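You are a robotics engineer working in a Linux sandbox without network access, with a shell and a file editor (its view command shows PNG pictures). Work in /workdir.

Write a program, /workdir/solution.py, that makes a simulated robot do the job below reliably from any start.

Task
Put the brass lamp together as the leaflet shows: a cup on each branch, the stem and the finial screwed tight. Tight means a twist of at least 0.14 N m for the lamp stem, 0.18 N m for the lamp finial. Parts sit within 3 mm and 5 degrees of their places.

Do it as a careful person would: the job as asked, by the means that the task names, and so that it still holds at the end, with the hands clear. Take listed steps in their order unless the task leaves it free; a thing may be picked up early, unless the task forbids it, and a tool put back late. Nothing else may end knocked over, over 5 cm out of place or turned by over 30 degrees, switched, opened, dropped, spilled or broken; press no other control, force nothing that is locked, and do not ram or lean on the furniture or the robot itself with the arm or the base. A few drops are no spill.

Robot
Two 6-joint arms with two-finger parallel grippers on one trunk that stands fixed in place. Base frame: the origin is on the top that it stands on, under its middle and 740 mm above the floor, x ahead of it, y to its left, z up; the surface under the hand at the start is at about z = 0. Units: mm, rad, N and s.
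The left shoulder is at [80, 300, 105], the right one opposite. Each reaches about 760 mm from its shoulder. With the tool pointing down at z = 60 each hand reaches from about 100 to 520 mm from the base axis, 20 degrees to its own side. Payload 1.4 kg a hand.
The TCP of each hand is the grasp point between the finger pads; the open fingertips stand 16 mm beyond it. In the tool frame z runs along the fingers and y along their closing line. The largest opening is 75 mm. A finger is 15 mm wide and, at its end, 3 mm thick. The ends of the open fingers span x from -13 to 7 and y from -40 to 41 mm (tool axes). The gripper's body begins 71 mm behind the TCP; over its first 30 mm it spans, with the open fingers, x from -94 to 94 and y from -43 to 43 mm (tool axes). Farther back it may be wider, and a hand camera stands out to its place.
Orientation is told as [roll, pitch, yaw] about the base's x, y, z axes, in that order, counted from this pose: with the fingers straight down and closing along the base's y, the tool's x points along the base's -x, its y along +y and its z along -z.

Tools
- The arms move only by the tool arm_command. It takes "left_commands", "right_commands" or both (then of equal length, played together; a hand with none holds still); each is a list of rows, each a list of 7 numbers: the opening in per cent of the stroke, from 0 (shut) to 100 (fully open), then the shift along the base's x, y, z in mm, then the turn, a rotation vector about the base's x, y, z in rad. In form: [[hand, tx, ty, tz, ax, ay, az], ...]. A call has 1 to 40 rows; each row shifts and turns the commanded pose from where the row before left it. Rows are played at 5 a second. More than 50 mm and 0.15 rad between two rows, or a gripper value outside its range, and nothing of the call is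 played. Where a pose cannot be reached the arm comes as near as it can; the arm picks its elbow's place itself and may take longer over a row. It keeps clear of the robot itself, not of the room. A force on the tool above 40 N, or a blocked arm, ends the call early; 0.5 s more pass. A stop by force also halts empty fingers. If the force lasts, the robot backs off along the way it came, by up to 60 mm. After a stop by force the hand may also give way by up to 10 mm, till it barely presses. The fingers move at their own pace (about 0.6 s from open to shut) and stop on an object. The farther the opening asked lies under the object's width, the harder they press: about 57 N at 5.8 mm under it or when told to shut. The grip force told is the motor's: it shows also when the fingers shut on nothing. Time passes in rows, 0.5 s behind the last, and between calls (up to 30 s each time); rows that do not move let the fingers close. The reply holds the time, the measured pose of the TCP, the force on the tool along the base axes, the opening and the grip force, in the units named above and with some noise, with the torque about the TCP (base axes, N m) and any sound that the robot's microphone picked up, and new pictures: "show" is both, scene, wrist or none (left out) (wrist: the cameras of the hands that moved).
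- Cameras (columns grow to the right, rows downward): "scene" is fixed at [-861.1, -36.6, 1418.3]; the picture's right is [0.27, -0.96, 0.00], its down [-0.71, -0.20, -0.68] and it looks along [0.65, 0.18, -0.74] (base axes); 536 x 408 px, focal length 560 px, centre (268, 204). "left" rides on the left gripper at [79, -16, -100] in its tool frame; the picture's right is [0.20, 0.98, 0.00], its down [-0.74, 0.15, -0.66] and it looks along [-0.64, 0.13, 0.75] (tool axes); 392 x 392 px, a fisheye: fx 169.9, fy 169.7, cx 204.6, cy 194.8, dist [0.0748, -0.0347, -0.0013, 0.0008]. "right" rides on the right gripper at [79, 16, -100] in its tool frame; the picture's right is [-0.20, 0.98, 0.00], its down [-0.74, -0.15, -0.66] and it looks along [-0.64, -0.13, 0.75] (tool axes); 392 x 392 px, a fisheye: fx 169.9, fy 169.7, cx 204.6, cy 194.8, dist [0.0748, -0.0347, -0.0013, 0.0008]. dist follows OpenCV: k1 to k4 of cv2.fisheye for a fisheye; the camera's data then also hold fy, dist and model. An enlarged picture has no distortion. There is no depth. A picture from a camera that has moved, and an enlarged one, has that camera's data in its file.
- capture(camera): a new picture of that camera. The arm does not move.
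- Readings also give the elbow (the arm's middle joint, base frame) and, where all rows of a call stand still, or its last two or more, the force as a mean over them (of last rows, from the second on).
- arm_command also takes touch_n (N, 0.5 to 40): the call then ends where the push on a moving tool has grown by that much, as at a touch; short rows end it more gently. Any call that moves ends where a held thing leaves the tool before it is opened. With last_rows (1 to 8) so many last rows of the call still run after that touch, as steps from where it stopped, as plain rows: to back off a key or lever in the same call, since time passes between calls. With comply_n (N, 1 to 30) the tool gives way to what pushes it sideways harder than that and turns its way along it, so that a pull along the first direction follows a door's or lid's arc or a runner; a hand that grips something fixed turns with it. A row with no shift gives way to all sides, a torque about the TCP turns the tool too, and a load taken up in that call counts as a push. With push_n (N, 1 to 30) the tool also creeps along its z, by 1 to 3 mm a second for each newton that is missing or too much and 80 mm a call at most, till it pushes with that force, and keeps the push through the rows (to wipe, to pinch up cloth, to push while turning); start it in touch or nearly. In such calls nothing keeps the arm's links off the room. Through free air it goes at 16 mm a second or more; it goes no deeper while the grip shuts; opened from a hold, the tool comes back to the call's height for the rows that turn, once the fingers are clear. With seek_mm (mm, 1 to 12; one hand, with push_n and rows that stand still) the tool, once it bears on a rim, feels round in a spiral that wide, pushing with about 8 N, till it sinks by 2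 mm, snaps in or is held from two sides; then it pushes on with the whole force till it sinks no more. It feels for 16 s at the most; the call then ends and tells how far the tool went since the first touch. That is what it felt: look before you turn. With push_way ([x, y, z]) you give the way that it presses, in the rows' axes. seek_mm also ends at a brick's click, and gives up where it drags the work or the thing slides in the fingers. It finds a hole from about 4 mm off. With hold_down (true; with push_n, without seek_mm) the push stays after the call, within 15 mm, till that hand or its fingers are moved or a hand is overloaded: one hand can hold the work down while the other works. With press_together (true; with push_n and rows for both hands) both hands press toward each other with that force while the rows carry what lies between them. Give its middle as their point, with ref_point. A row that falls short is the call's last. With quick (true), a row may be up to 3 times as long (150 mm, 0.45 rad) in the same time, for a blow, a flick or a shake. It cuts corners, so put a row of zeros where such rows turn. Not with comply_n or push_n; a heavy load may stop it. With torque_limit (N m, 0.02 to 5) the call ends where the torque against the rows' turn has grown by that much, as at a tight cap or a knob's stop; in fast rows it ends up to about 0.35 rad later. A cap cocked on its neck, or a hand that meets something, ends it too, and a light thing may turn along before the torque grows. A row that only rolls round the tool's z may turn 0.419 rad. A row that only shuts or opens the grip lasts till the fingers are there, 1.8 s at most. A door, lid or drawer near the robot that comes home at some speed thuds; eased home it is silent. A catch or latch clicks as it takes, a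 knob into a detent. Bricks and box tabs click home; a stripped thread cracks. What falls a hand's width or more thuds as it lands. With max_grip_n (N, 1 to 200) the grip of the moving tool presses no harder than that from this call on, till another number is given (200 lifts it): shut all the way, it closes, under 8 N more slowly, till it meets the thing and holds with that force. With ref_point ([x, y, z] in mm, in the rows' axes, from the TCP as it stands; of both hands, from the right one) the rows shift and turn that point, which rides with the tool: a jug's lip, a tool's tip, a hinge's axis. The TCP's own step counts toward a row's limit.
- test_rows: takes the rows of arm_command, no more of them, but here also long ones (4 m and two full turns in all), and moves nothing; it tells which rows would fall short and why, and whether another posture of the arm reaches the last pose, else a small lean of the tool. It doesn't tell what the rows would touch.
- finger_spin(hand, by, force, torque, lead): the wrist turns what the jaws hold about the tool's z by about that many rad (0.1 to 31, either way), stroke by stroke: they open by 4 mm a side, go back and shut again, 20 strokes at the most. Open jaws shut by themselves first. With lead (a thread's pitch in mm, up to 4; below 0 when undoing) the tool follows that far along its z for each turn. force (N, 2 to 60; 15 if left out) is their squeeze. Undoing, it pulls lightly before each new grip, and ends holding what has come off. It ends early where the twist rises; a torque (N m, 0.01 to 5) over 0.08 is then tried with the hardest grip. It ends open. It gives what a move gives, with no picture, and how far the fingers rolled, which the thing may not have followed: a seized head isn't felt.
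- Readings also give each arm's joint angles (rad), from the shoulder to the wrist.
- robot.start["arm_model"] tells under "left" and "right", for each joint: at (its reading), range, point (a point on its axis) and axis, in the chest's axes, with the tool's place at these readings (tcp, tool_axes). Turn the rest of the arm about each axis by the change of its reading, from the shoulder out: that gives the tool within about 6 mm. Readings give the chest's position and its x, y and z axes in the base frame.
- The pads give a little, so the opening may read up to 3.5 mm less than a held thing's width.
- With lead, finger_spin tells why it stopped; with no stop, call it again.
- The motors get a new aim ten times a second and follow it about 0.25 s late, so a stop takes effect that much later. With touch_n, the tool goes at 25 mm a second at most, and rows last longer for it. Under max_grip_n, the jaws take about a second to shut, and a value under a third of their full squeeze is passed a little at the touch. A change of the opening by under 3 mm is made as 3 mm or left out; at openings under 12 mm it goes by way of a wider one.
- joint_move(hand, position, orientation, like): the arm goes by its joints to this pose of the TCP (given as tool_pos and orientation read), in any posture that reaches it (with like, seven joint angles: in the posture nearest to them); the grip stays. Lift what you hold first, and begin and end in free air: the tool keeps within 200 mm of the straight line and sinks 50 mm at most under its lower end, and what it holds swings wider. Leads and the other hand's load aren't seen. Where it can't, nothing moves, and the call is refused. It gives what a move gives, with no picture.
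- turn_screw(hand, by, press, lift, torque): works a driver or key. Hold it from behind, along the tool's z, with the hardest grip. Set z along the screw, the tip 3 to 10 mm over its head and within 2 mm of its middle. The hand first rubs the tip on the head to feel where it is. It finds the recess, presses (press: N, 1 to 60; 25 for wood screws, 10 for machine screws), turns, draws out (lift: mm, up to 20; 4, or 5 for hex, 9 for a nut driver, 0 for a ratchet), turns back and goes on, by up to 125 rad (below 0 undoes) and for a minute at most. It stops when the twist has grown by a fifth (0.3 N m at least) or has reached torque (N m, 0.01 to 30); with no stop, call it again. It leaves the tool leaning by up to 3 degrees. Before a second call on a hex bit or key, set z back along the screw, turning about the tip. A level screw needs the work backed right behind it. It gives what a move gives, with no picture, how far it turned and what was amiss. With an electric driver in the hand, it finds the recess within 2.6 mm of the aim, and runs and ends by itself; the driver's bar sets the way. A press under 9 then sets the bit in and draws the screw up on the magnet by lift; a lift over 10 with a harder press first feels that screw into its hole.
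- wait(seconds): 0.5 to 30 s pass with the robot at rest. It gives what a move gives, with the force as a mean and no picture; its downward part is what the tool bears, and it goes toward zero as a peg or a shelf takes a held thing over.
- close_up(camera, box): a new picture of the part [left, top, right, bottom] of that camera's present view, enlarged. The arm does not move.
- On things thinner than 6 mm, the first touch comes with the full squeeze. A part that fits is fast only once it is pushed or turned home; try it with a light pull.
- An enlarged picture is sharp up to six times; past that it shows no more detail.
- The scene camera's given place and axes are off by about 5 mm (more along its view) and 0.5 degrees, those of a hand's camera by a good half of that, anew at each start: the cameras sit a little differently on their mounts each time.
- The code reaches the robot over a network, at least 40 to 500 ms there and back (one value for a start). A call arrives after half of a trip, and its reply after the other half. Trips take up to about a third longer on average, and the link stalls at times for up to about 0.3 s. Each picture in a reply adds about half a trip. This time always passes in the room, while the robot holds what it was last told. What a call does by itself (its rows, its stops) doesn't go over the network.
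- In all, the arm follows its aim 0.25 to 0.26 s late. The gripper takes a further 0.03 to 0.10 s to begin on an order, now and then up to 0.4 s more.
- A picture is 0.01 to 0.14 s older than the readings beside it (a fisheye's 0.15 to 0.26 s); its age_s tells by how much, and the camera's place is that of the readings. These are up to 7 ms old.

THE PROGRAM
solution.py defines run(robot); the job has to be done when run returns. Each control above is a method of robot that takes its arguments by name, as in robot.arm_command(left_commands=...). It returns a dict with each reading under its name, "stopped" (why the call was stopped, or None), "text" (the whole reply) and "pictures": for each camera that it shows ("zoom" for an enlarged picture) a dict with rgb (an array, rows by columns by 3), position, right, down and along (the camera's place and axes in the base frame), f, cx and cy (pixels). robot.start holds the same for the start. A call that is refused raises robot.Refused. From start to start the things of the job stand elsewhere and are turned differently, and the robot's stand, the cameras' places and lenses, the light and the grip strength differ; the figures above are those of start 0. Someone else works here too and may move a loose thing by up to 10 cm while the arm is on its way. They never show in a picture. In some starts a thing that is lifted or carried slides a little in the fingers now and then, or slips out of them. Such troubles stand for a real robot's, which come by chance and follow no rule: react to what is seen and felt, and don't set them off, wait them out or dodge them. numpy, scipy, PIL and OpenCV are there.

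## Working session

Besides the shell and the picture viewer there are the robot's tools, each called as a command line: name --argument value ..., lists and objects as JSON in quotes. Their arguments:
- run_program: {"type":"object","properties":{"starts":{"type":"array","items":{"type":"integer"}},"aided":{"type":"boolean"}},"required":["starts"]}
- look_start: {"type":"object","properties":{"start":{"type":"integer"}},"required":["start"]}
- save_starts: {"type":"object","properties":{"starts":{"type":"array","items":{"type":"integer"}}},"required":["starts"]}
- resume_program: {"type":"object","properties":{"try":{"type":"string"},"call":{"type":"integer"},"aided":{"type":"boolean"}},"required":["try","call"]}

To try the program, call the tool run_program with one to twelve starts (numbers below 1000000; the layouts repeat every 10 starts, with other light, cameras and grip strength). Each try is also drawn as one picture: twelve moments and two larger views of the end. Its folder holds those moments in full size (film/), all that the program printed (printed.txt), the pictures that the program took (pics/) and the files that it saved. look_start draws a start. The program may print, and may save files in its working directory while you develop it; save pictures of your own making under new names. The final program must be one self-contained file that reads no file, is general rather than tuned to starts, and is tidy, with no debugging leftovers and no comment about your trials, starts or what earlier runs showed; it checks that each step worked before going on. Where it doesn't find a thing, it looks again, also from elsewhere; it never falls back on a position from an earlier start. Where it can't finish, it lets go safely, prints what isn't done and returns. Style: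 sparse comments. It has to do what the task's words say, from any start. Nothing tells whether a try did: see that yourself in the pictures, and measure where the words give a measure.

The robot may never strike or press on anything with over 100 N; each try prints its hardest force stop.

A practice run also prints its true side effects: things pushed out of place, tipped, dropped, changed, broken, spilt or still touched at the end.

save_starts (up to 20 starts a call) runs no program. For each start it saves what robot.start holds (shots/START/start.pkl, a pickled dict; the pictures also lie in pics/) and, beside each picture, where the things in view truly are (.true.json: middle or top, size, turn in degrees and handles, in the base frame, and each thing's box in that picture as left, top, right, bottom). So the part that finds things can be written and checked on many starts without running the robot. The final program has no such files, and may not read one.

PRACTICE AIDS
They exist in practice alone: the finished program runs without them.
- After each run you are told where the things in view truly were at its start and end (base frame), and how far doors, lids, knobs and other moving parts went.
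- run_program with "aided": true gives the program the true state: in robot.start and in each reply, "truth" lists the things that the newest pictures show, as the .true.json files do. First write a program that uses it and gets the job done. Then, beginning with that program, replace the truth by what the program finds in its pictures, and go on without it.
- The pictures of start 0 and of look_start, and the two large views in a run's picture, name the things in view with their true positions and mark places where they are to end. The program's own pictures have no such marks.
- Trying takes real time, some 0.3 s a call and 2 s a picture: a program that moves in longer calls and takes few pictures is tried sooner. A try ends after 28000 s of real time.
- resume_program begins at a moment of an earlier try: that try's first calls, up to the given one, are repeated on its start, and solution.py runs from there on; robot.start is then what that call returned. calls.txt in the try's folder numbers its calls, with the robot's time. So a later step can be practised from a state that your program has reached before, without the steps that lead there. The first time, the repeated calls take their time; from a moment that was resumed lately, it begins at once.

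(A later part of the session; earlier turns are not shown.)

```bash
cd /workdir/src; cat a_geom.py b_parts.py i_grasps.py
```

```text
"""Assembles the brass lamp: branches, cups, stem, drip dish, spacer, bowl, finial."""
import cv2
import numpy as np
from scipy.optimize import least_squares, linear_sum_assignment
from scipy.sparse.csgraph import dijkstra
from scipy.spatial import ConvexHull, cKDTree
from scipy.spatial.distance import cdist
from scipy.spatial.transform import Rotation

DEG = np.pi / 180
EX, EY, EZ = np.eye(3)


# ---------------------------------------------------------------- poses

def rot(vector):
    return cv2.Rodrigues(np.asarray(vector, float))[0]


def rotvec(matrix):
    return Rotation.from_matrix(matrix[:3, :3]).as_rotvec()


def rx(a):
    c, s = np.cos(a), np.sin(a)
    return np.array([[1, 0, 0], [0, c, -s], [0, s, c]])


def ry(a):
    c, s = np.cos(a), np.sin(a)
    return np.array([[c, 0, s], [0, 1, 0], [-s, 0, c]])


def rz(a):
    c, s = np.cos(a), np.sin(a)
    return np.array([[c, -s, 0], [s, c, 0], [0, 0, 1]])


def pose(R=None, p=(0, 0, 0)):
    T = np.eye(4)
    if R is not None:
        T[:3, :3] = R
    T[:3, 3] = p
    return T


def shift(x=0., y=0., z=0.):
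    return pose(None, (x, y, z))


def inv(T):
    return pose(T[:3, :3].T, -T[:3, :3].T @ T[:3, 3])


def apply(T, points):
    return np.asarray(points, float) @ T[:3, :3].T + T[:3, 3]


def twist(d):
    return pose(rot(d[3:]), d[:3])


def untwist(T):
    return np.r_[T[:3, 3], rotvec(T)]


def skew(v):
    return np.array([[0, -v[2], v[1]], [v[2], 0, -v[0]], [-v[1], v[0], 0]])


def adjoint(T):
    R = T[:3, :3]
    return np.block([[R, skew(T[:3, 3]) @ R], [np.zeros((3, 3)), R]])


def spread(mm, degrees):
    """Covariance of a twist."""
    return np.diag(np.r_[np.broadcast_to(mm, 3), np.broadcast_to(degrees, 3) * DEG] ** 2)


def norm(v):
    return np.linalg.norm(v, axis=-1)


def unit(v):
    v = np.asarray(v, float)
    return v / np.maximum(norm(v), 1e-9)[..., None]


def wrap(a):
    return (a + np.pi) % (2 * np.pi) - np.pi


def angle(a, b):
    return np.arctan2(norm(np.cross(a, b)), np.dot(a, b))


def swing(a, b):
    """The least rotation that takes direction a to b."""
    return rot(unit(np.cross(a, b)) * angle(a, b))


def heading(v):
    return np.arctan2(v[1], v[0])


# ---------------------------------------------------------------- shapes

SHARP = np.cos(32 * DEG)


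class Lathe:
    """A turned solid; the profile (r, z) runs up its outside."""

    def __init__(self, profile, at=(0, 0, 0), step=2.):
        self.profile, self.at = np.array(profile, float), np.array(at, float)
        a, b = self.profile[:-1], self.profile[1:]
        self.normals = unit((b - a)[:, ::-1] * [1, -1])
        edges, flanks = [], []
        closed = np.allclose(a[0], b[-1])
        for k in range(0 if closed else 1, len(a)):
            r, z = a[k]
            if r > .5:
                t = np.linspace(0, 2 * np.pi, max(16, int(step ** -1 * 2 * np.pi * np.ceil(r - .3))), endpoint=False)
                out = np.c_[np.cos(t), np.sin(t), 0 * t]
                faces = [out * n[0] + EZ * n[1] for n in (self.normals[k - 1], self.normals[k])]
                edges.append(np.stack([out * r + EZ * z + self.at, np.cross(EZ, out), *faces], 1))
        for k in np.flatnonzero(np.abs(self.normals[:, 0]) > .05):
            n = max(1, int(round(norm(b[k] - a[k]) / step)))
            flanks += [np.r_[a[k] + (b[k] - a[k]) * (i + .5) / n, self.normals[k]] for i in range(n)]
        self.edges, self.flanks = np.concatenate(edges), np.array(flanks)

    def outline(self, eye):
        """Points and normals where the line of sight grazes the flanks."""
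        e = eye - self.at
        r, z, nr, nz = np.tile(self.flanks, (2, 1)).T
        c = (r - nz * (e[2] - z) / nr) / max(np.hypot(e[0], e[1]), 1e-6)
        t = heading(e) + np.arccos(np.clip(c, -1, 1)) * np.repeat([1, -1], len(self.flanks))
        points = np.c_[r * np.cos(t), r * np.sin(t), z] + self.at
        return points, np.c_[nr * np.cos(t), nr * np.sin(t), nz], np.abs(c) < 1

    def hides(self, eye, points):
        e, d = eye - self.at, points - eye
        (r0, z0), (r1, z1) = self.profile[:-1].T, self.profile[1:].T
        flat = np.abs(z1 - z0) < 1e-3
        dz = np.where(np.abs(d[:, 2:]) < 1e-9, 1e-9, d[:, 2:])
        A, B, C = (d[:, :2] ** 2).sum(1)[:, None], (d[:, :2] @ e[:2])[:, None], e[:2] @ e[:2]
        t = (z0[flat] - e[2]) / dz
        rr = A * t * t + 2 * B * t + C
        hit = ((t > 0) & (t < 1) & ((rr - r0[flat] ** 2) * (rr - r1[flat] ** 2) < 0)).any(1)
        r0, z0, r1, z1 = r0[~flat], z0[~flat], r1[~flat], z1[~flat]
        k = (r1 - r0) / (z1 - z0)
        u, v = r0 + k * (e[2] - z0), k * dz
        a, b, c = A - v * v + 1e-12, B - u * v, C - u * u
        disc = b * b - a * c
        root = np.sqrt(np.maximum(disc, 0))
        for t in ((-b - root) / a, (-b + root) / a):
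            z = e[2] + t * dz
            hit |= ((disc > 0) & (t > 0) & (t < 1) & ((z - z0) * (z - z1) < 0)).any(1)
        return hit

    def triangles(self):
        t = np.linspace(0, 2 * np.pi, 21)
        r, z = self.profile.T[:, :, None]
        grid = np.stack([r * np.cos(t), r * np.sin(t), z + 0 * t], -1) + self.at
        a, b, c, d = grid[:-1, :-1], grid[:-1, 1:], grid[1:, 1:], grid[1:, :-1]
        return np.concatenate([np.stack(f, -2).reshape(-1, 3, 3) for f in ((a, b, c), (a, c, d))])


class Block:
    """A solid with flat faces, given as convex pieces; loops are the outlines of its side faces."""

    def __init__(self, pieces, loops=(), width=0., T=np.eye(4), step=2.):
        faces, edges = [], []
        for piece in pieces:
            piece = np.array(piece, float)
            if piece.shape[1] == 2:
                piece = np.array([(x, y, z) for x, z in piece for y in (-width / 2, width / 2)])
            hull = ConvexHull(piece := apply(T, piece))
            for corners, plane in zip(piece[hull.simplices], hull.equations):
                turn = np.cross(corners[1] - corners[0], corners[2] - corners[0]) @ plane[:3]
                faces.append(corners if turn > 0 else corners[::-1])
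        for loop, w in loops:
            a = np.array([(x, 0, z) for x, z in loop], float)
            along = np.roll(a, -1, 0) - a
            normals = np.cross(EY, unit(along))
            for k in range(len(a)):
                lines = [(a[k] + side * w / 2 * EY, along[k], normals[k], side * EY) for side in (-1, 1)]
                lines.append((a[k] - w / 2 * EY, w * EY, normals[k - 1], normals[k]))
                for start, run, n1, n2 in lines:
                    n = max(1, int(round(norm(run) / step)))
                    edges += [(start + run * (i + .5) / n, unit(run), n1, n2) for i in range(n)]
        self.faces = np.array(faces)
        self.edges = np.array(edges).reshape(-1, 4, 3) @ T[:3, :3].T
        self.edges[:, 0] += T[:3, 3]

    def hides(self, eye, points):
        f = self.faces - eye
        n = np.cross(f[:, 1] - f[:, 0], f[:, 2] - f[:, 0])
        offset = (n * f[:, 0]).sum(1)
        f, n, offset = f[offset < 0], n[offset < 0], offset[offset < 0]
        d = points - eye
        hit = d @ n.T < offset
        for k in range(3):
            hit &= d @ np.cross(f[:, k], f[:, k - 2]).T <= 0
        return hit.any(1)

    def triangles(self):
        return self.faces


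class Shape:
    def __init__(self, *solids):
        self.solids = solids
        self.edges = np.concatenate([s.edges for s in solids])
        self.faces = np.concatenate([s.triangles() for s in solids])
        corners = self.faces.reshape(-1, 3)
        self.hull = corners[ConvexHull(corners).vertices]
        self.middle = (corners.min(0) + corners.max(0)) / 2
        self.radius = norm(corners - self.middle).max()

    def surface(self, gap):
        """Points on the surface, about gap apart."""
        a, b, c = self.faces.transpose(1, 0, 2)
        counts = np.ceil(np.max([norm(b - a), norm(c - b), norm(a - c)], 0) / gap * 1.5 + 1e-6).astype(int)
        points = []
        for n in np.unique(counts):
            weights = np.array([(i, j, n - i - j) for i in range(n + 1) for j in range(n + 1 - i)]) / n
            points.append((weights @ self.faces[counts == n]).reshape(-1, 3))
        points = np.vstack(points)
        points = points[np.argsort(-norm(points - self.middle))]
        return points[np.unique(np.round(points / gap), axis=0, return_index=True)[1]]

    def hides(self, eye, points):
        hit = np.zeros(len(points), bool)
        d = unit(points - eye)
        near = np.flatnonzero(norm(np.cross(d, self.middle - eye)) < self.radius)
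        for solid in self.solids:
            near = near[~hit[near]]
            hit[near] = solid.hides(eye, points[near])
        return hit

    def candidates(self, eye):
        """Edge points, the normals of their sight planes, outward directions, use and contour flags."""
        p, t, n1, n2 = self.edges.transpose(1, 0, 2)
        v = eye - p
        front1, front2 = (n1 * v).sum(1) > 0, (n2 * v).sum(1) > 0
        m, out = unit(np.cross(v, t)), unit(n1 + n2)
        m *= np.where((m * out).sum(1) < 0, -1, 1)[:, None]
        contour = front1 != front2
        rows = [(p, m, out, contour | (front1 & front2 & ((n1 * n2).sum(1) < SHARP)), contour)]
        for solid in self.solids:
            if isinstance(solid, Lathe):
                p, n, ok = solid.outline(eye)
                rows.append((p, n, n, ok, ok))
        return [np.concatenate(column) for column in zip(*rows)]
# ---------------------------------------------------------------- the parts (mm; z up as assembled)

def box(x0, x1, z0, z1):
    return [(x0, z0), (x1, z0), (x1, z1), (x0, z1)]


DIM = dict(
    foot=[(0, 0), (66, 0), (66, 4.9), (60, 4.9), (60.5, 9), (56.8, 14.5), (39, 24.2), (25, 33), (15.1, 45), (11.5, 54.5),
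          (18.9, 58.8), (18.9, 62.8), (12.1, 67), (12.1, 83), (44, 83), (44, 87), (16, 87), (16, 109), (3.55, 109),
          (3.55, 117.9), (2.8, 119), (0, 119)],
    socket=[30, 9.82, 6, 7.25, 3.3, 87, 106.55],
    tab=[(-4.9, 0), (4.9, 0), (6.85, 3.3), (6.85, 41.9), (0, 51.9), (-6.85, 41.9), (-6.85, 3.3)],
    lower=[(6.85, 31.7), (17.3, 35.1), (21.2, 35.6), (25.5, 34.4), (28.2, 32), (40.2, 14.1), (44.3, 10.6), (50.9, 8.2),
           (68.3, 8.2), (73.8, 10.6), (77.8, 14.7), (80, 19.8), (80, 30.9)],
    upper=[(6.85, 39.4), (15.8, 42.5), (21.6, 43.1), (28.9, 41.2), (34.1, 36.6), (46, 19), (48.3, 17.1), (52, 15.5),
           (66.8, 15.5), (70.3, 17.2), (71.8, 19), (72.6, 21), (72.6, 30.9)],
    thick=[5.6],
    peg=[(0, 30.9), (4.8, 30.9), (11, 35), (11, 37.1), (3.55, 37.1), (3.55, 46), (2, 49.2), (0, 49.2)],
    pegx=[76.3],
    cup=[(0, 14), (4, 14), (4, 0), (11.9, 0), (11.9, 2.9), (7.9, 7), (7.9, 11.1), (18.7, 17.8), (21.7, 22.7), (22.85, 31.9),
         (20.2, 31.9), (20.2, 24.1), (13, 20), (0, 18)],
    dish=[(4.5, 0), (22, 0), (29.2, 1.8), (29.25, 10), (26.65, 10), (25.1, 7), (12.1, 7), (11.1, 10), (4.5, 10), (4.5, 0)],
    spacer=[(4.5, 0), (11, 0), (16, 3.08), (17.95, 7), (17.95, 15), (16, 18.92), (11, 22), (4.5, 22), (4.5, 0)],
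    bowl=[(4.45, 0), (19.6, 0), (38, 4.2), (47.9, 13.1), (47.9, 16.1), (45.35, 16.1), (40, 11.4), (33, 7), (11, 4.2), (11, 22.1),
          (4.45, 22.1), (4.45, 0)],
    stem=[(0, 14), (4, 14), (4, 1.5), (5.5, 0), (16, 0), (16, 12.1), (9, 19.1), (14.5, 34.2), (14.5, 52.4), (7.8, 66.6),
          (13.9, 72.6), (13.9, 75.7), (3.6, 75.7), (3.6, 137.8), (2.8, 139.2), (0, 139.2)],
    can=[(0, 0), (28.5, 0), (28.5, 192), (26, 195), (0, 195)],
    finial=[(0, 12), (4, 12), (4, 1.5), (5.5, 0), (13, 0), (13, 14), (8.1, 17.7), (6.9, 22), (12.4, 30), (10.9, 38), (.9, 58), (0, 58)],
)


def build(name, D=DIM):
    if name == 'foot':
        x, a, b, c, d, z0, z1 = D['socket']
        solids = [Lathe(D['foot'], step=3.)]
        for k in range(5):
            T = pose(rz(k * 72 * DEG)) @ pose(rx(90 * DEG), (x, 0, (z0 + z1) / 2))
            walls = [box(-a, -c, -b, b), box(c, a, -b, b), box(-c, c, -b, -d), box(-c, c, d, b)]
            solids.append(Block(walls, [(box(-a, a, -b, b), z1 - z0), (box(-c, c, -d, d)[::-1], z1 - z0)], z1 - z0, T))
        return Shape(*solids)
    if name == 'branch':
        tab, lower, upper, w = [list(map(tuple, D[k])) for k in ('tab', 'lower', 'upper')] + [D['thick'][0]]
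        bar = [[lower[k], lower[k + 1], upper[k + 1], upper[k]] for k in range(len(lower) - 1)]
        loop = tab[:3] + lower + upper[::-1] + tab[3:]
        return Shape(Block([tab] + bar, [(loop, w)], w), Lathe(D['peg'], (D['pegx'][0], 0, 0), 1.5))
    if name == 'rack':
        bars = [(box(-105, 105, 0, 6), 110, 0), (box(-100, 100, 6, 14), 16, 31)]
        bars += [(box(x - 9, x + 9, 6, 26), 24, -32) for x in range(-84, 85, 42)]
        return Shape(*[Block([side], [(side, w)], w, shift(y=y), 4.) for side, w, y in bars])
    return Shape(Lathe(D[name]))


SHAPES = {name: build(name) for name in ('foot', 'branch', 'cup', 'dish', 'spacer', 'bowl', 'stem', 'finial', 'rack', 'can')}


def grounded(kind, R):
    """The pose of a part turned by R, over the origin, with its lowest point on the table."""
    return pose(R, np.r_[-(R @ SHAPES[kind].middle)[:2], -(SHAPES[kind].hull @ R[2]).min()])


def resting(kind, down):
    """The pose of a part on the table, on the face of its hull that lies this way from its centre of weight."""
    faces = ConvexHull(SHAPES[kind].hull).equations
    normal = faces[np.argmax(faces[:, :3] @ down / -(faces[:, :3] @ CENTRES[kind] + faces[:, 3])), :3]
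    if kind != 'branch':
        normal = np.array([np.hypot(*normal[:2]), 0, normal[2]])
    return grounded(kind, swing(normal, -EZ) if normal[2] < .99 else rx(np.pi))


MASS = dict(branch=.05, cup=.12, dish=.12, spacer=.12, bowl=.28, stem=.37, finial=.13)
CENTRES = dict(foot=30 * EZ, branch=36 * EX + 25 * EZ, cup=17 * EZ, dish=4 * EZ, spacer=11 * EZ, bowl=8 * EZ,
               stem=40 * EZ, finial=20 * EZ, rack=4 * EZ, can=99 * EZ)
# how each part may lie about; the first way is upright
RESTS = {kind: [resting(kind, down) for down in (-EZ, *others)] for kind, others in dict(
    foot=[], branch=[EY, -EY], cup=[EZ, EX], dish=[EZ], spacer=[EX], bowl=[EZ], stem=[EX], finial=[EX], rack=[], can=[]).items()}
# how it may lean on something else
PROPPED = {kind: [grounded(kind, ry(a * DEG)) for a in range(15, 180, 15)] for kind in MASS}
PROPPED['branch'] = [grounded('branch', ry(a * DEG) @ rx(b * DEG)) for a in range(-60, 61, 20) for b in range(0, 360, 20)]
LEAN = np.array([150., 0, 266])
CAN_BERTH = Shape(Lathe([(0, 0), (54, 0), (54, 200), (0, 200)]))
LEAFLET = Shape(Block([[(0, 0), (150, 266), (170, 0)]], width=420))
# ---------------------------------------------------------------- choosing grasps

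# where a part may be pinched: point, closing line, width, how far the faces reach round the point, merit
PINCHES = dict(
    branch=[((0, 0, 39), EY, 5.6, 5, 6), ((21, 0, 39), EY, 5.6, 3, 2), ((76.3, 0, 24), EY, 5.6, 3, -2),
            ((76.3, 0, 24), EX, 7.4, 2, -3), ((0, 0, 22), EX, 13.7, 2.5, -1),
            ((21, 0, 39.3), EZ, 7.4, 2, -2), ((59, 0, 11.8), EZ, 7.3, 2.5, -2)]
    + [((76.3, 0, 36), rz(a * DEG) @ EX, 22, 0, -abs(a) / 20) for a in (-60, -30, 0, 30, 60, 90)]
    + [((76.3, 0, 43.5), rz(a * DEG) @ EX, 7.1, .5, -5) for a in range(0, 180, 45)],
    cup=[((0, 0, 28.5), EY, 45.5, 3, 4), ((0, 0, 3), EY, 23.8, 2, -6)],
    dish=[((0, 0, 6), EY, 59, 3, 4)],
    spacer=[((0, 0, 11), EY, 35.8, 3, 4), ((8, 0, 11), EZ, 22, 2, -3)],
    bowl=[((0, 0, 16), EY, 22, 2, 4)],
    stem=[((0, 0, 46), EY, 29, 2, 4), ((0, 0, 74), EY, 27.8, 1, 0), ((0, 0, 6), EY, 32, 2, -4), ((0, 0, 100), EY, 7, 1, -9)],
    finial=[((0, 0, 8), EY, 26, 2, 4), ((0, 0, 32), EY, 23.6, 1, 1), ((0, 0, 29), EZ, 58, 1, -7)],
)
# where on the pads: point in the tool's frame, its distance from their edges, merit
PADS = (((0, 0, 4), 7.3, 2), ((2, 0, 9), 5.3, 1), ((-2, 0, 9), 5.3, .7), ((3.5, 0, 12.3), 3.5, -1), ((-3.5, 0, 12.3), 3.5, -1.3),
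        ((4, 0, 14.3), 1.7, -4))
SPINS = np.array([pose(rz(a)) for a in np.arange(0, 360, 10) * DEG])
SKEWS = np.array([-12, 12, -24, 24]) * DEG
CORNERS = np.array([(7.3, 0, 16, 1), (-7.3, 0, 16, 1), (-92, 0, -50, 1)])
PLAY = 16.


class Grasps:
    """Tool poses G in a part's frame that pinch it."""

    def __init__(self, kind, G, width, merit, flat, taken=False):
        self.kind, self.taken = kind, taken
        self.G, self.width, self.merit, self.flat = map(np.array, (G, width, merit, flat))


def grasps_of(kind):
    rows, tree = [], TREES[kind]
    for point, closing, width, slack, merit in PINCHES[kind]:
        balls = hand_balls(width + 7, np.array([79, 0, -100]))
        for line in (closing, -closing) if kind == 'branch' or closing is EZ else (closing,):
            for a in np.arange(0, 360, 5 if closing[0] == 1 else 10) * DEG:
                ahead = rot(line * a) @ (EX if closing is EZ else EZ)
                R = np.c_[np.cross(line, ahead), line, ahead]
                shown = R[:, 0] @ (SHAPES[kind].middle - point) > 15
                for pad, edge, bonus in PADS:
                    G = pose(R, point - R @ pad)
                    b = moved(G, balls)
                    if (tree.query(b[:, :3], distance_upper_bound=40)[0] - b[:, 3]).min() > 2.5:
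                        rows.append((G, width, merit + bonus + 1.5 * shown - 4 * max(4.3 - edge - slack, 0), slack >= 1))
    return Grasps(kind, *zip(*rows))


GRASPS = {kind: grasps_of(kind) for kind in PINCHES}


def backed(T, distance):
    """Tool poses drawn back from a part, between straight up and along the fingers."""
    up = EZ - T[..., :3, 1] * T[..., 2:3, 1]
    B = T.copy()
    B[..., :3, 3] += distance * unit(.8 * up - T[..., :3, 2])
    return B


def raised(T, height):
    return shift(z=height) @ T


class Stop:
    """The ways an arm can come to a part at the pose T with open fingers, and lift it by rise.

    tools[g, s] is grasp g in its variant s: spun about a round part, or askew on one that will turn into line."""

    def __init__(self, space, grasps, T, rise, askew=False):
        self.space, self.arm, self.grasps, self.T, self.rise = space, space.arm, grasps, T, rise
        kind = grasps.kind
        if kind != 'branch':
            T = T @ pose(rz(heading(T[2, :2]))) @ SPINS
        tools = T.reshape(-1, 4, 4) @ grasps.G[:, None]
        turns = [np.zeros(3)]
        if askew and (kind == 'branch' or kind in ('stem', 'finial') and abs(self.T[2, 2]) < .5):
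            turns += [a * axis for a in SKEWS for axis in ([EZ, self.T[:3, 0]] if kind == 'branch' else [EZ])]
        axes = np.repeat(turns, tools.shape[1], 0)
        self.skew = norm(axes)
        pinch = tools[..., :3, :] @ [0, 0, 9, 1]
        tools = np.array([pose(rot(turn)) @ tools for turn in turns])
        tools[..., :3, 3] += pinch - tools[..., :3, :] @ [0, 0, 9, 1]
        tools = np.concatenate(tools, 1)
        self.tools, self.hope, self.known = tools, np.full(tools.shape[:2], -np.inf), {}
        lowest = (tools[..., 2, :] @ CORNERS.T).min(-1) - np.abs(tools[..., 2, 1]) * (grasps.width[:, None] + PLAY) / 2
        bulk = np.minimum(tools[..., 2, :] @ [-44, 0, -120, 1] - 36, tools[..., 2, :] @ np.r_[self.arm.mount[:3, 3] + [6, 0, -7], 1] - 18)
        aligns = (self.skew == 0) | grasps.flat[:, None] & (np.abs((tools[..., :3, 1] * unit(axes)).sum(-1)) < .5)
        may = np.nonzero((lowest > -1) & (bulk > 0) & aligns)
        room = np.full(len(may[0]), 9.)
        for way in (lambda t: raised(t, rise), lambda t: backed(t, 30), lambda t: t):
            may, room = tuple(k[room > .05] for k in may), room[room > .05]
            q = self.arm.joints(way(tools[may]), 0)
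            room = np.minimum(room, leeway(q))
        self.hope[may] = np.where(room > .05, 16 * np.minimum(room, .25) - 8 * np.abs(tools[may][:, 2, 1]) - 1.5 * np.abs(q[:, 4] - 1.57)
                                  - .6 * np.abs(q[:, 5]) - 18 * self.skew[may[1]] - .15 * np.maximum(20 - bulk[may], 0), -np.inf)
        lever = np.cross(apply(self.T, CENTRES[kind]) - tools[..., :3, :] @ [0, 0, 9, 1], EZ)
        self.hope -= 150 * np.maximum(.01 * MASS[kind] * np.abs((lever * tools[..., :3, 1]).sum(-1)) - .05, 0)
        for F in space.failed:
            apart = 3 - (tools[..., :3, :3] * F[:3, :3]).sum((-1, -2))
            self.hope -= (6 * np.exp(-apart / .12) + 3 * np.exp(-apart / .8)) * (norm(tools[..., :3, 3] - F[:3, 3]) < 30)
        for G in [G for blamed, G in space.blamed if blamed == kind and not grasps.taken]:
            apart = 3 - (grasps.G[:, :3, :3] * G[:3, :3]).sum((1, 2)) + (norm(grasps.G[:, :3, 3] - G[:3, 3]) / 25) ** 2
            self.hope -= 2.5 * np.exp(-apart / .8)[:, None]

    def opening(self, g, s):
        return min(self.grasps.width[g] + PLAY + 30 * self.skew[s], STROKE)

    def gap(self, g, s):
        if (g, s) not in self.known:
            T, opening = self.tools[g, s], self.opening(g, s)
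            way = np.array([T, backed(T, 10), backed(T, 30), raised(T, self.rise)])
            balls = moved(inv(self.T) @ way[:3], hand_balls(opening, self.arm.mount[:3, 3]))
            gap = (TREES[self.grasps.kind].query(balls[..., :3], distance_upper_bound=30)[0] - balls[..., 3]).min() * 1.5
            gap = max(gap, 6) if self.grasps.taken else gap
            for part in (way[:1], way[2:]):
                if gap > 2.5:
                    q = self.arm.joints(part)
                    gap = min(gap, self.space.clearance(q, opening, far=10).min()) if leeway(q).min() > .03 else 0
            self.known[g, s] = gap
        return self.known[g, s]

    def best(self, g, least=-np.inf):
        """The score and the variant that suit grasp g best."""
        top, variant = least, None
        for s in np.argsort(-self.hope[g])[:24]:
            if self.hope[g, s] + 7 <= top + .5 or self.hope[g, s] == -np.inf:
                break
            gap = self.gap(g, s)
            if gap > 2.5 and self.hope[g, s] + .7 * gap > top:
                top, variant = self.hope[g, s] + .7 * gap, s
        return top, variant

    def feasible(self, least=-27.):
        merit = self.grasps.merit
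        return any(self.best(g, least - merit[g])[1] is not None for g in np.argsort(-merit - self.hope.max(1)))


class InHand:
    """Stands for the first stop when the thing is held already."""

    def __init__(self, arm):
        self.arm, self.hope = arm, np.zeros((1, 1))
        self.grasps = Grasps(arm.held.kind, [inv(arm.held.local)], [arm.width], [6], [False], True)

    def best(self, g, least):
        return 7, 0


class Leg:
    """One carry: the grasp g that serves best at both stops, with its variants i and j."""

    def __init__(self, first, second, least=-20.):
        self.first, self.second, self.arm, self.score, self.g = first, second, first.arm, least, None
        merit = first.grasps.merit
        onward = second.hope.max(1) + 0 * merit
        hope = merit + first.hope.max(1) + onward
        for g in np.argsort(-hope):
            if hope[g] + 14 <= self.score + 1:
                break
            a, i = first.best(g, self.score - merit[g] - onward[g] - 7)
            if i is not None:
                b, j = second.best(g, self.score - merit[g] - a)
                if j is not None:
                    self.score, self.g, self.i, self.j = merit[g] + a + b, g, i, j

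    def __bool__(self):
        return self.g is not None
```

```bash
cd /workdir/src; cat j_handle.py
```

```text
# ---------------------------------------------------------------- picking up and fitting

class Seat:
    """Where a part goes: on host at local, entered from depth above; a thread bites at the height bite."""

    def __init__(self, kind, host, local, depth=0., bite=0.):
        self.kind, self.host, self.local, self.depth, self.bite = kind, host, local, depth, bite
        self.part, self.done = None, False

    @property
    def T(self):
        return self.host.T @ self.local

    def offset(self, thing):
        """A part's sideways offset, its height and its tilt (with its turn, for a branch)."""
        D = inv(self.T) @ thing.T
        return norm(D[:2, 3]), D[2, 3], norm(rotvec(D)) if self.kind == 'branch' else angle(D[:3, 2], EZ)

    def holds(self, thing, height=0.):
        aside, above, tilt = self.offset(thing)
        return aside < 2.5 and -2.5 < above < height + 2 and tilt < 4.5 * DEG


def sight(world, arm, thing):
    """Looks for a thing where it should be, then a little farther round."""
    if world.look(arm, thing)[0]:
        return True
    arm.loosen(8)
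    for thing.propped in (thing.propped, True):
        thing.loosen(thing.freedom(4, 7))
        if world.look(arm, thing)[0] or world.look(None, thing)[0]:
            return True
    return False


def approach(world, arm, thing, tool, opening):
    """Brings the open fingers round a thing; the tool's pose follows what is seen on the way."""
    planned, relative = thing.T, inv(thing.T) @ tool
    arm.opening, world.attempt = opening, tool
    far = arm.joints(np.array([backed(tool, 70), backed(tool, 50)]))
    stages = (70, 30, 12) if leeway(far).min() > .04 and Space(world, arm).clearance(far, opening).min() > 8 else (30, 12)
    travel(world, arm, arm.joints(backed(tool, stages[0])))
    for distance in stages:
        if distance != stages[0]:
            must(arm.glide(backed(thing.T @ relative, distance), rest=1))
        if not (sight(world, arm, thing) if distance == stages[0] else world.look(arm, thing)[0] or sight(world, arm, thing)):
            if not thing.seat:
                world.forget(thing)
            raise Trouble(f'the {thing.kind} is not where it was')
        if thing.moved_from(planned) > 7:
            world.attempt = None
            raise Trouble(f'the {thing.kind} has moved')
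    must(arm.glide(thing.T @ relative, mm=4))
    world.look(arm, thing)
    settle(arm, thing.T @ relative, .8, 3)


def pick(world, leg, thing):
    arm, stop, g = leg.arm, leg.first, leg.g
    approach(world, arm, thing, stop.tools[g, leg.i], stop.opening(g, leg.i))
    if not arm.shut(stop.grasps.width[g]):
        arm.open(max(stop.opening(g, leg.i), arm.width + 6))
        arm.glide(backed(arm.T, 30))
        thing.loosen(thing.freedom(3, 5))
        raise Trouble(f'missed the {thing.kind}')
    askew = stop.skew[leg.i] / DEG
    thing.reset(arm, inv(stop.grasps.G[g]), spread(1.2 + .12 * askew, 2 + .25 * askew))
    thing.moves += 1
    arm.hold(thing)
    must(arm.glide(*[raised(arm.T, stop.rise * k / 4) for k in range(1, 5)], mm=6.5, rest=1))
    check_hold(world, arm, False)
    if norm(rotvec(stop.grasps.G[g] @ thing.local)) > (7 + askew / 2) * DEG and thing.kind == 'branch':
        world.blamed = world.blamed[-5:] + [(thing.kind, stop.grasps.G[g])]
    trace('in hand', untwist(stop.grasps.G[g] @ thing.local) / [1, 1, 1, DEG, DEG, DEG], arm.width, arm.force)


def check_hold(world, arm, strict=True, shaken=False):
    """Sees how the held thing sits in the fingers now; it may have slid on the pads or swung between them."""
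    thing = arm.held
    if not arm.still_holds():
        raise Trouble(f'lost the {thing.kind}')
    for mm, degrees, least in ((.4, 1.5, .55), (6, 9, .55), (8, 24, .45))[shaken:]:
        A = adjoint(inv(thing.local) @ shift(0, 0, 9))
        thing.loosen(A @ spread(mm * np.array([1, .15, 1]), degrees * np.array([.35, 1, .35])) @ A.T)
        seen = mm > 1 and world.look(None, thing, least=.55)[0]
        if world.look(arm, thing, least=least)[0]:
            return
    if strict and not seen:
        raise Trouble(f'cannot see how the {thing.kind} is held')


def over(T, arm, near):
    """The tool's pose that holds the thing at the pose T, a round one spun so that the tool is like near."""
    thing = arm.held
    if thing.kind != 'branch':
        R = T[:3, :3].T @ near[:3, :3] @ thing.local[:3, :3]
        T = T @ pose(rz(np.arctan2(R[1, 0] - R[0, 1], R[0, 0] + R[1, 1])))
    return T @ inv(thing.local)


def bring(world, arm, seat, near):
    """Carries the held thing to just above its seat; returns the tool's pose by the thing's height."""
    def goal(height):
        return over(raised(seat.T, height), arm, near)

    def usable(*heights):
        q = arm.joints(np.array([goal(h) for h in heights]))
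        if leeway(q).min() < .01 or Space(world, arm).clearance(q, arm.width + 8).min() < .5:
            raise Trouble(f'the {arm.held.kind} cannot be set down as it is held')

    world.attempt = near
    usable(0, seat.depth + 16)
    travel(world, arm, arm.joints(goal(seat.depth + 16)))
    check_hold(world, arm, seat.host is not world.table)
    usable(0, seat.depth + 16)
    return goal


def line_up(world, arm, seat, goal):
    thing, host = arm.held, seat.host
    mouth = apply(seat.T, 22 * np.r_[np.eye(3), -np.eye(3)] + [0, 0, seat.depth])
    world.foot.loosen(world.foot.freedom(.3, .3))
    if not (world.look(arm, host)[0] | world.look(None, host)[0]):
        before = world.foot.T
        world.foot.loosen(world.foot.freedom(4, 4))
        if not (follow_foot(world) | world.look(arm, host)[0]) or norm(world.foot.T[:3, 3] - before[:3, 3]) > 12:
            raise Trouble(f'cannot see where the {thing.kind} goes')
    for height in (6, 3):
        settle(arm, goal(seat.depth + height), .8, 2)
        points = np.vstack([mouth, apply(thing.T, thing.shape.hull)])
        view = world.enlarge(None, points)
        afar = world.study(None, view, thing)
        world.study(None, view, host)
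        view = world.enlarge(arm, points)
        near = world.study(arm, view, thing, .53)
        world.study(arm, view, host)
        if not near.good or afar.count > 120 and afar.quality < .3:
            check_hold(world, arm, shaken=True)
    settle(arm, goal(seat.depth + 2), .45)
    trace('lined up', np.round(seat.offset(thing), 2))


def work_down(arm, seat, goal, height):
    """Lowers the held thing to a height; where it catches, it is eased round in small circles."""
    for radius in (0, 1.2, 2.2, 3.2):
        T = goal(height - 1.7 - .7 * radius)
        way = [shift(radius * np.cos(a), radius * np.sin(a)) @ T for a in np.arange(20 if radius else 0) * np.pi / 5]
        must(arm.glide(*way, T, mm=1.5 if height > seat.depth - 10 else 3, trust=0, rest=2))
        trace('lowered', height, radius, np.round(seat.offset(arm.held), 2), arm.force, arm.torque)
        aside, above, _ = seat.offset(arm.held)
        if aside > 4.5 or above < height + 1.3 and (radius or seat.depth - height > 3):
            return aside < 4.5
    return False


def let_go(arm, away=30):
    arm.open(arm.width + PLAY - 2)
    arm.hold(None)
    if arm.glide(backed(arm.T, away), rest=1):
        arm.glide(raised(arm.T, 12), rest=1)


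def insert(world, arm, seat, near):
    """Fits the held thing on its seat, lets go and sees that it sits there."""
    thing, goal = arm.held, bring(world, arm, seat, near)
    heights = [h for h in seat.depth - np.array([4, 8, 13, 24, 37, 50]) if h > seat.bite + 2] + [seat.bite]
    for _ in range(2):
        line_up(world, arm, seat, goal)
        if all(work_down(arm, seat, goal, height) for height in heights):
            break
        must(arm.glide(raised(arm.T, 1), goal(seat.depth + 14), mm=3, rest=1))
        arm.loosen(6)
        check_hold(world, arm, shaken=True)
    else:
        raise Trouble(f'the {thing.kind} does not go home')
    spun = inv(seat.T) @ thing.T
    thing.reset(seat.host, seat.local @ pose(rz(heading(spun[:3, 0]) * (thing.kind != 'branch')), (0, 0, seat.bite)),
                spread((.5, .5, 1.5), (1, 1, 1)))
    thing.seat, seat.part = seat, thing
    let_go(arm)
    seen = sight(world, arm, thing)
    trace('placed', thing.kind, seen, np.round(seat.offset(thing), 2))
    if not seen:
        world.forget(thing)
        raise Trouble(f'the {thing.kind} did not stay on')
    world.look(None, thing)
    if not seat.holds(thing, seat.bite):
        thing.seat = seat.part = None
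        raise Trouble(f'the {thing.kind} does not sit right')


def put_down(world, arm, T, near):
    thing, seat = arm.held, Seat(arm.held.kind, world.table, T)
    goal = bring(world, arm, seat, near)
    settle(arm, goal(5), .8, 2)
    world.look(arm, thing)
    must(arm.glide(goal(-1.5), mm=1.5, trust=0, rest=2))
    thing.propped = False
    thing.reset(None, goal(0) @ thing.local, spread(.1, .1))
    thing.loosen(thing.freedom(1.5, 3))
    let_go(arm)
    if all(abs(T[2, 2] - rest[2, 2]) > .02 for rest in RESTS[thing.kind]) or not sight(world, arm, thing):
        world.forget(thing)


def stroke_grasp(world, arm, thing):
    """The grasp that can be swung farthest round a thing: its score, the tool's first pose, the width and the arc."""
    stop = Stop(Space(world, arm, [thing, world.other(arm)]), GRASPS[thing.kind], thing.seat.T, 4)
    hope = stop.grasps.merit + .8 * np.minimum((stop.hope > -np.inf).sum(1), 14)
    best = (-np.inf, None, 0, 0)
    for g in np.argsort(-hope)[:60]:
        if hope[g] <= best[0]:
            break
        free = [stop.hope[g, s] > -np.inf and stop.gap(g, s) > 3.5 for s in range(36)]
        n, s = max((next((n for n in range(14) if not free[s - n]), 14), s) for s in range(36))
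        if n > 3 and stop.grasps.merit[g] + .8 * n > best[0]:
            best = (stop.grasps.merit[g] + .8 * n, stop.tools[g, s], stop.grasps.width[g], (n - 1) * 10 * DEG)
    return best


def is_tight(kind, twists):
    """Judges twists read at rest; the margin asked for shrinks while the pads slip on."""
    twists = np.array(twists)
    need = TIGHT[kind] + max(.1 - .002 * (twists > .08).sum(), .02)
    return (twists > need).sum() > 2 or (twists > need + .1).sum() > 1


def screw(world, arm, thing, tool, width, arc):
    """Runs a thing down its thread stroke by stroke, then tightens it in small steps with a reading at each."""
    seat, opening = thing.seat, width + PLAY - 2
    make_room(world, arm, thing.middle)
    start = inv(seat.T) @ tool
    approach(world, arm, thing, raised(tool, seat.offset(thing)[1]), opening)
    idle, twists, seated = [.04], [], False

    def turned(a, down=0.):
        return seat.T @ pose(rz(-a), (0, 0, max(seat.offset(thing)[1], 0) - down)) @ start

    for turns_left in np.arange(seat.bite / PITCH + 3, 0, -arc / (2 * np.pi)):
        settle(arm, turned(0), .6, 2)
        if not arm.shut(width):
            raise Trouble(f'missed the {thing.kind}')
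        went = 0
        if not seated:
            angles = np.linspace(0, arc, int(arc / .09) + 2)[1:]
            stopped = arm.glide(*[turned(a, .4 + .3 * a) for a in angles], rad=.12, trust=0, rest=1, torque_limit=TIGHT[thing.kind] + .06)
            went = np.clip(-heading((inv(seat.T) @ arm.T @ inv(start))[:3, 0]), 0, arc)
            seated = bool(stopped or turns_left < 1.5) and seat.holds(thing)
            idle += [] if stopped else [arm.torque[2]]
            trace('stroke', round(went / DEG), stopped, arm.torque, arm.width, np.round(seat.offset(thing), 2))
        while seated and went + 4 * DEG < arc and not is_tight(thing.kind, twists):
            went += (1.5 if twists and twists[-1] > .3 else 3.5) * DEG
            must(arm.glide(turned(went, .4), trust=0, rest=2))
            twists.append(arm.torque[2] - max(np.median(idle), 0))
            trace('twist', round(went / DEG), twists[-1].round(2), arm.force, thing.kind)
        arm.open(opening)
        thing.nudge(np.array([0, 0, -min(PITCH * went / (2 * np.pi), max(seat.offset(thing)[1], 0)), 0, 0, 0]))
        thing.loosen(spread((.1, .1, .3), .2))
        world.foot.loosen(world.foot.freedom(*((1.5, 2) if seated else (.4, .4))))
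        world.look(None, thing, world.foot)
        world.look(arm, thing)
        if is_tight(thing.kind, twists):
            break
        must(arm.glide(*[turned(a) for a in np.linspace(went, 0, int(went / .13) + 2)[1:]], mm=12, rad=.14, rest=1))
    trace('tight', locals())
    let_go(arm)
    if not (is_tight(thing.kind, twists) and seat.holds(thing, -.7)):
        raise Trouble(f'the {thing.kind} does not get tight')
```

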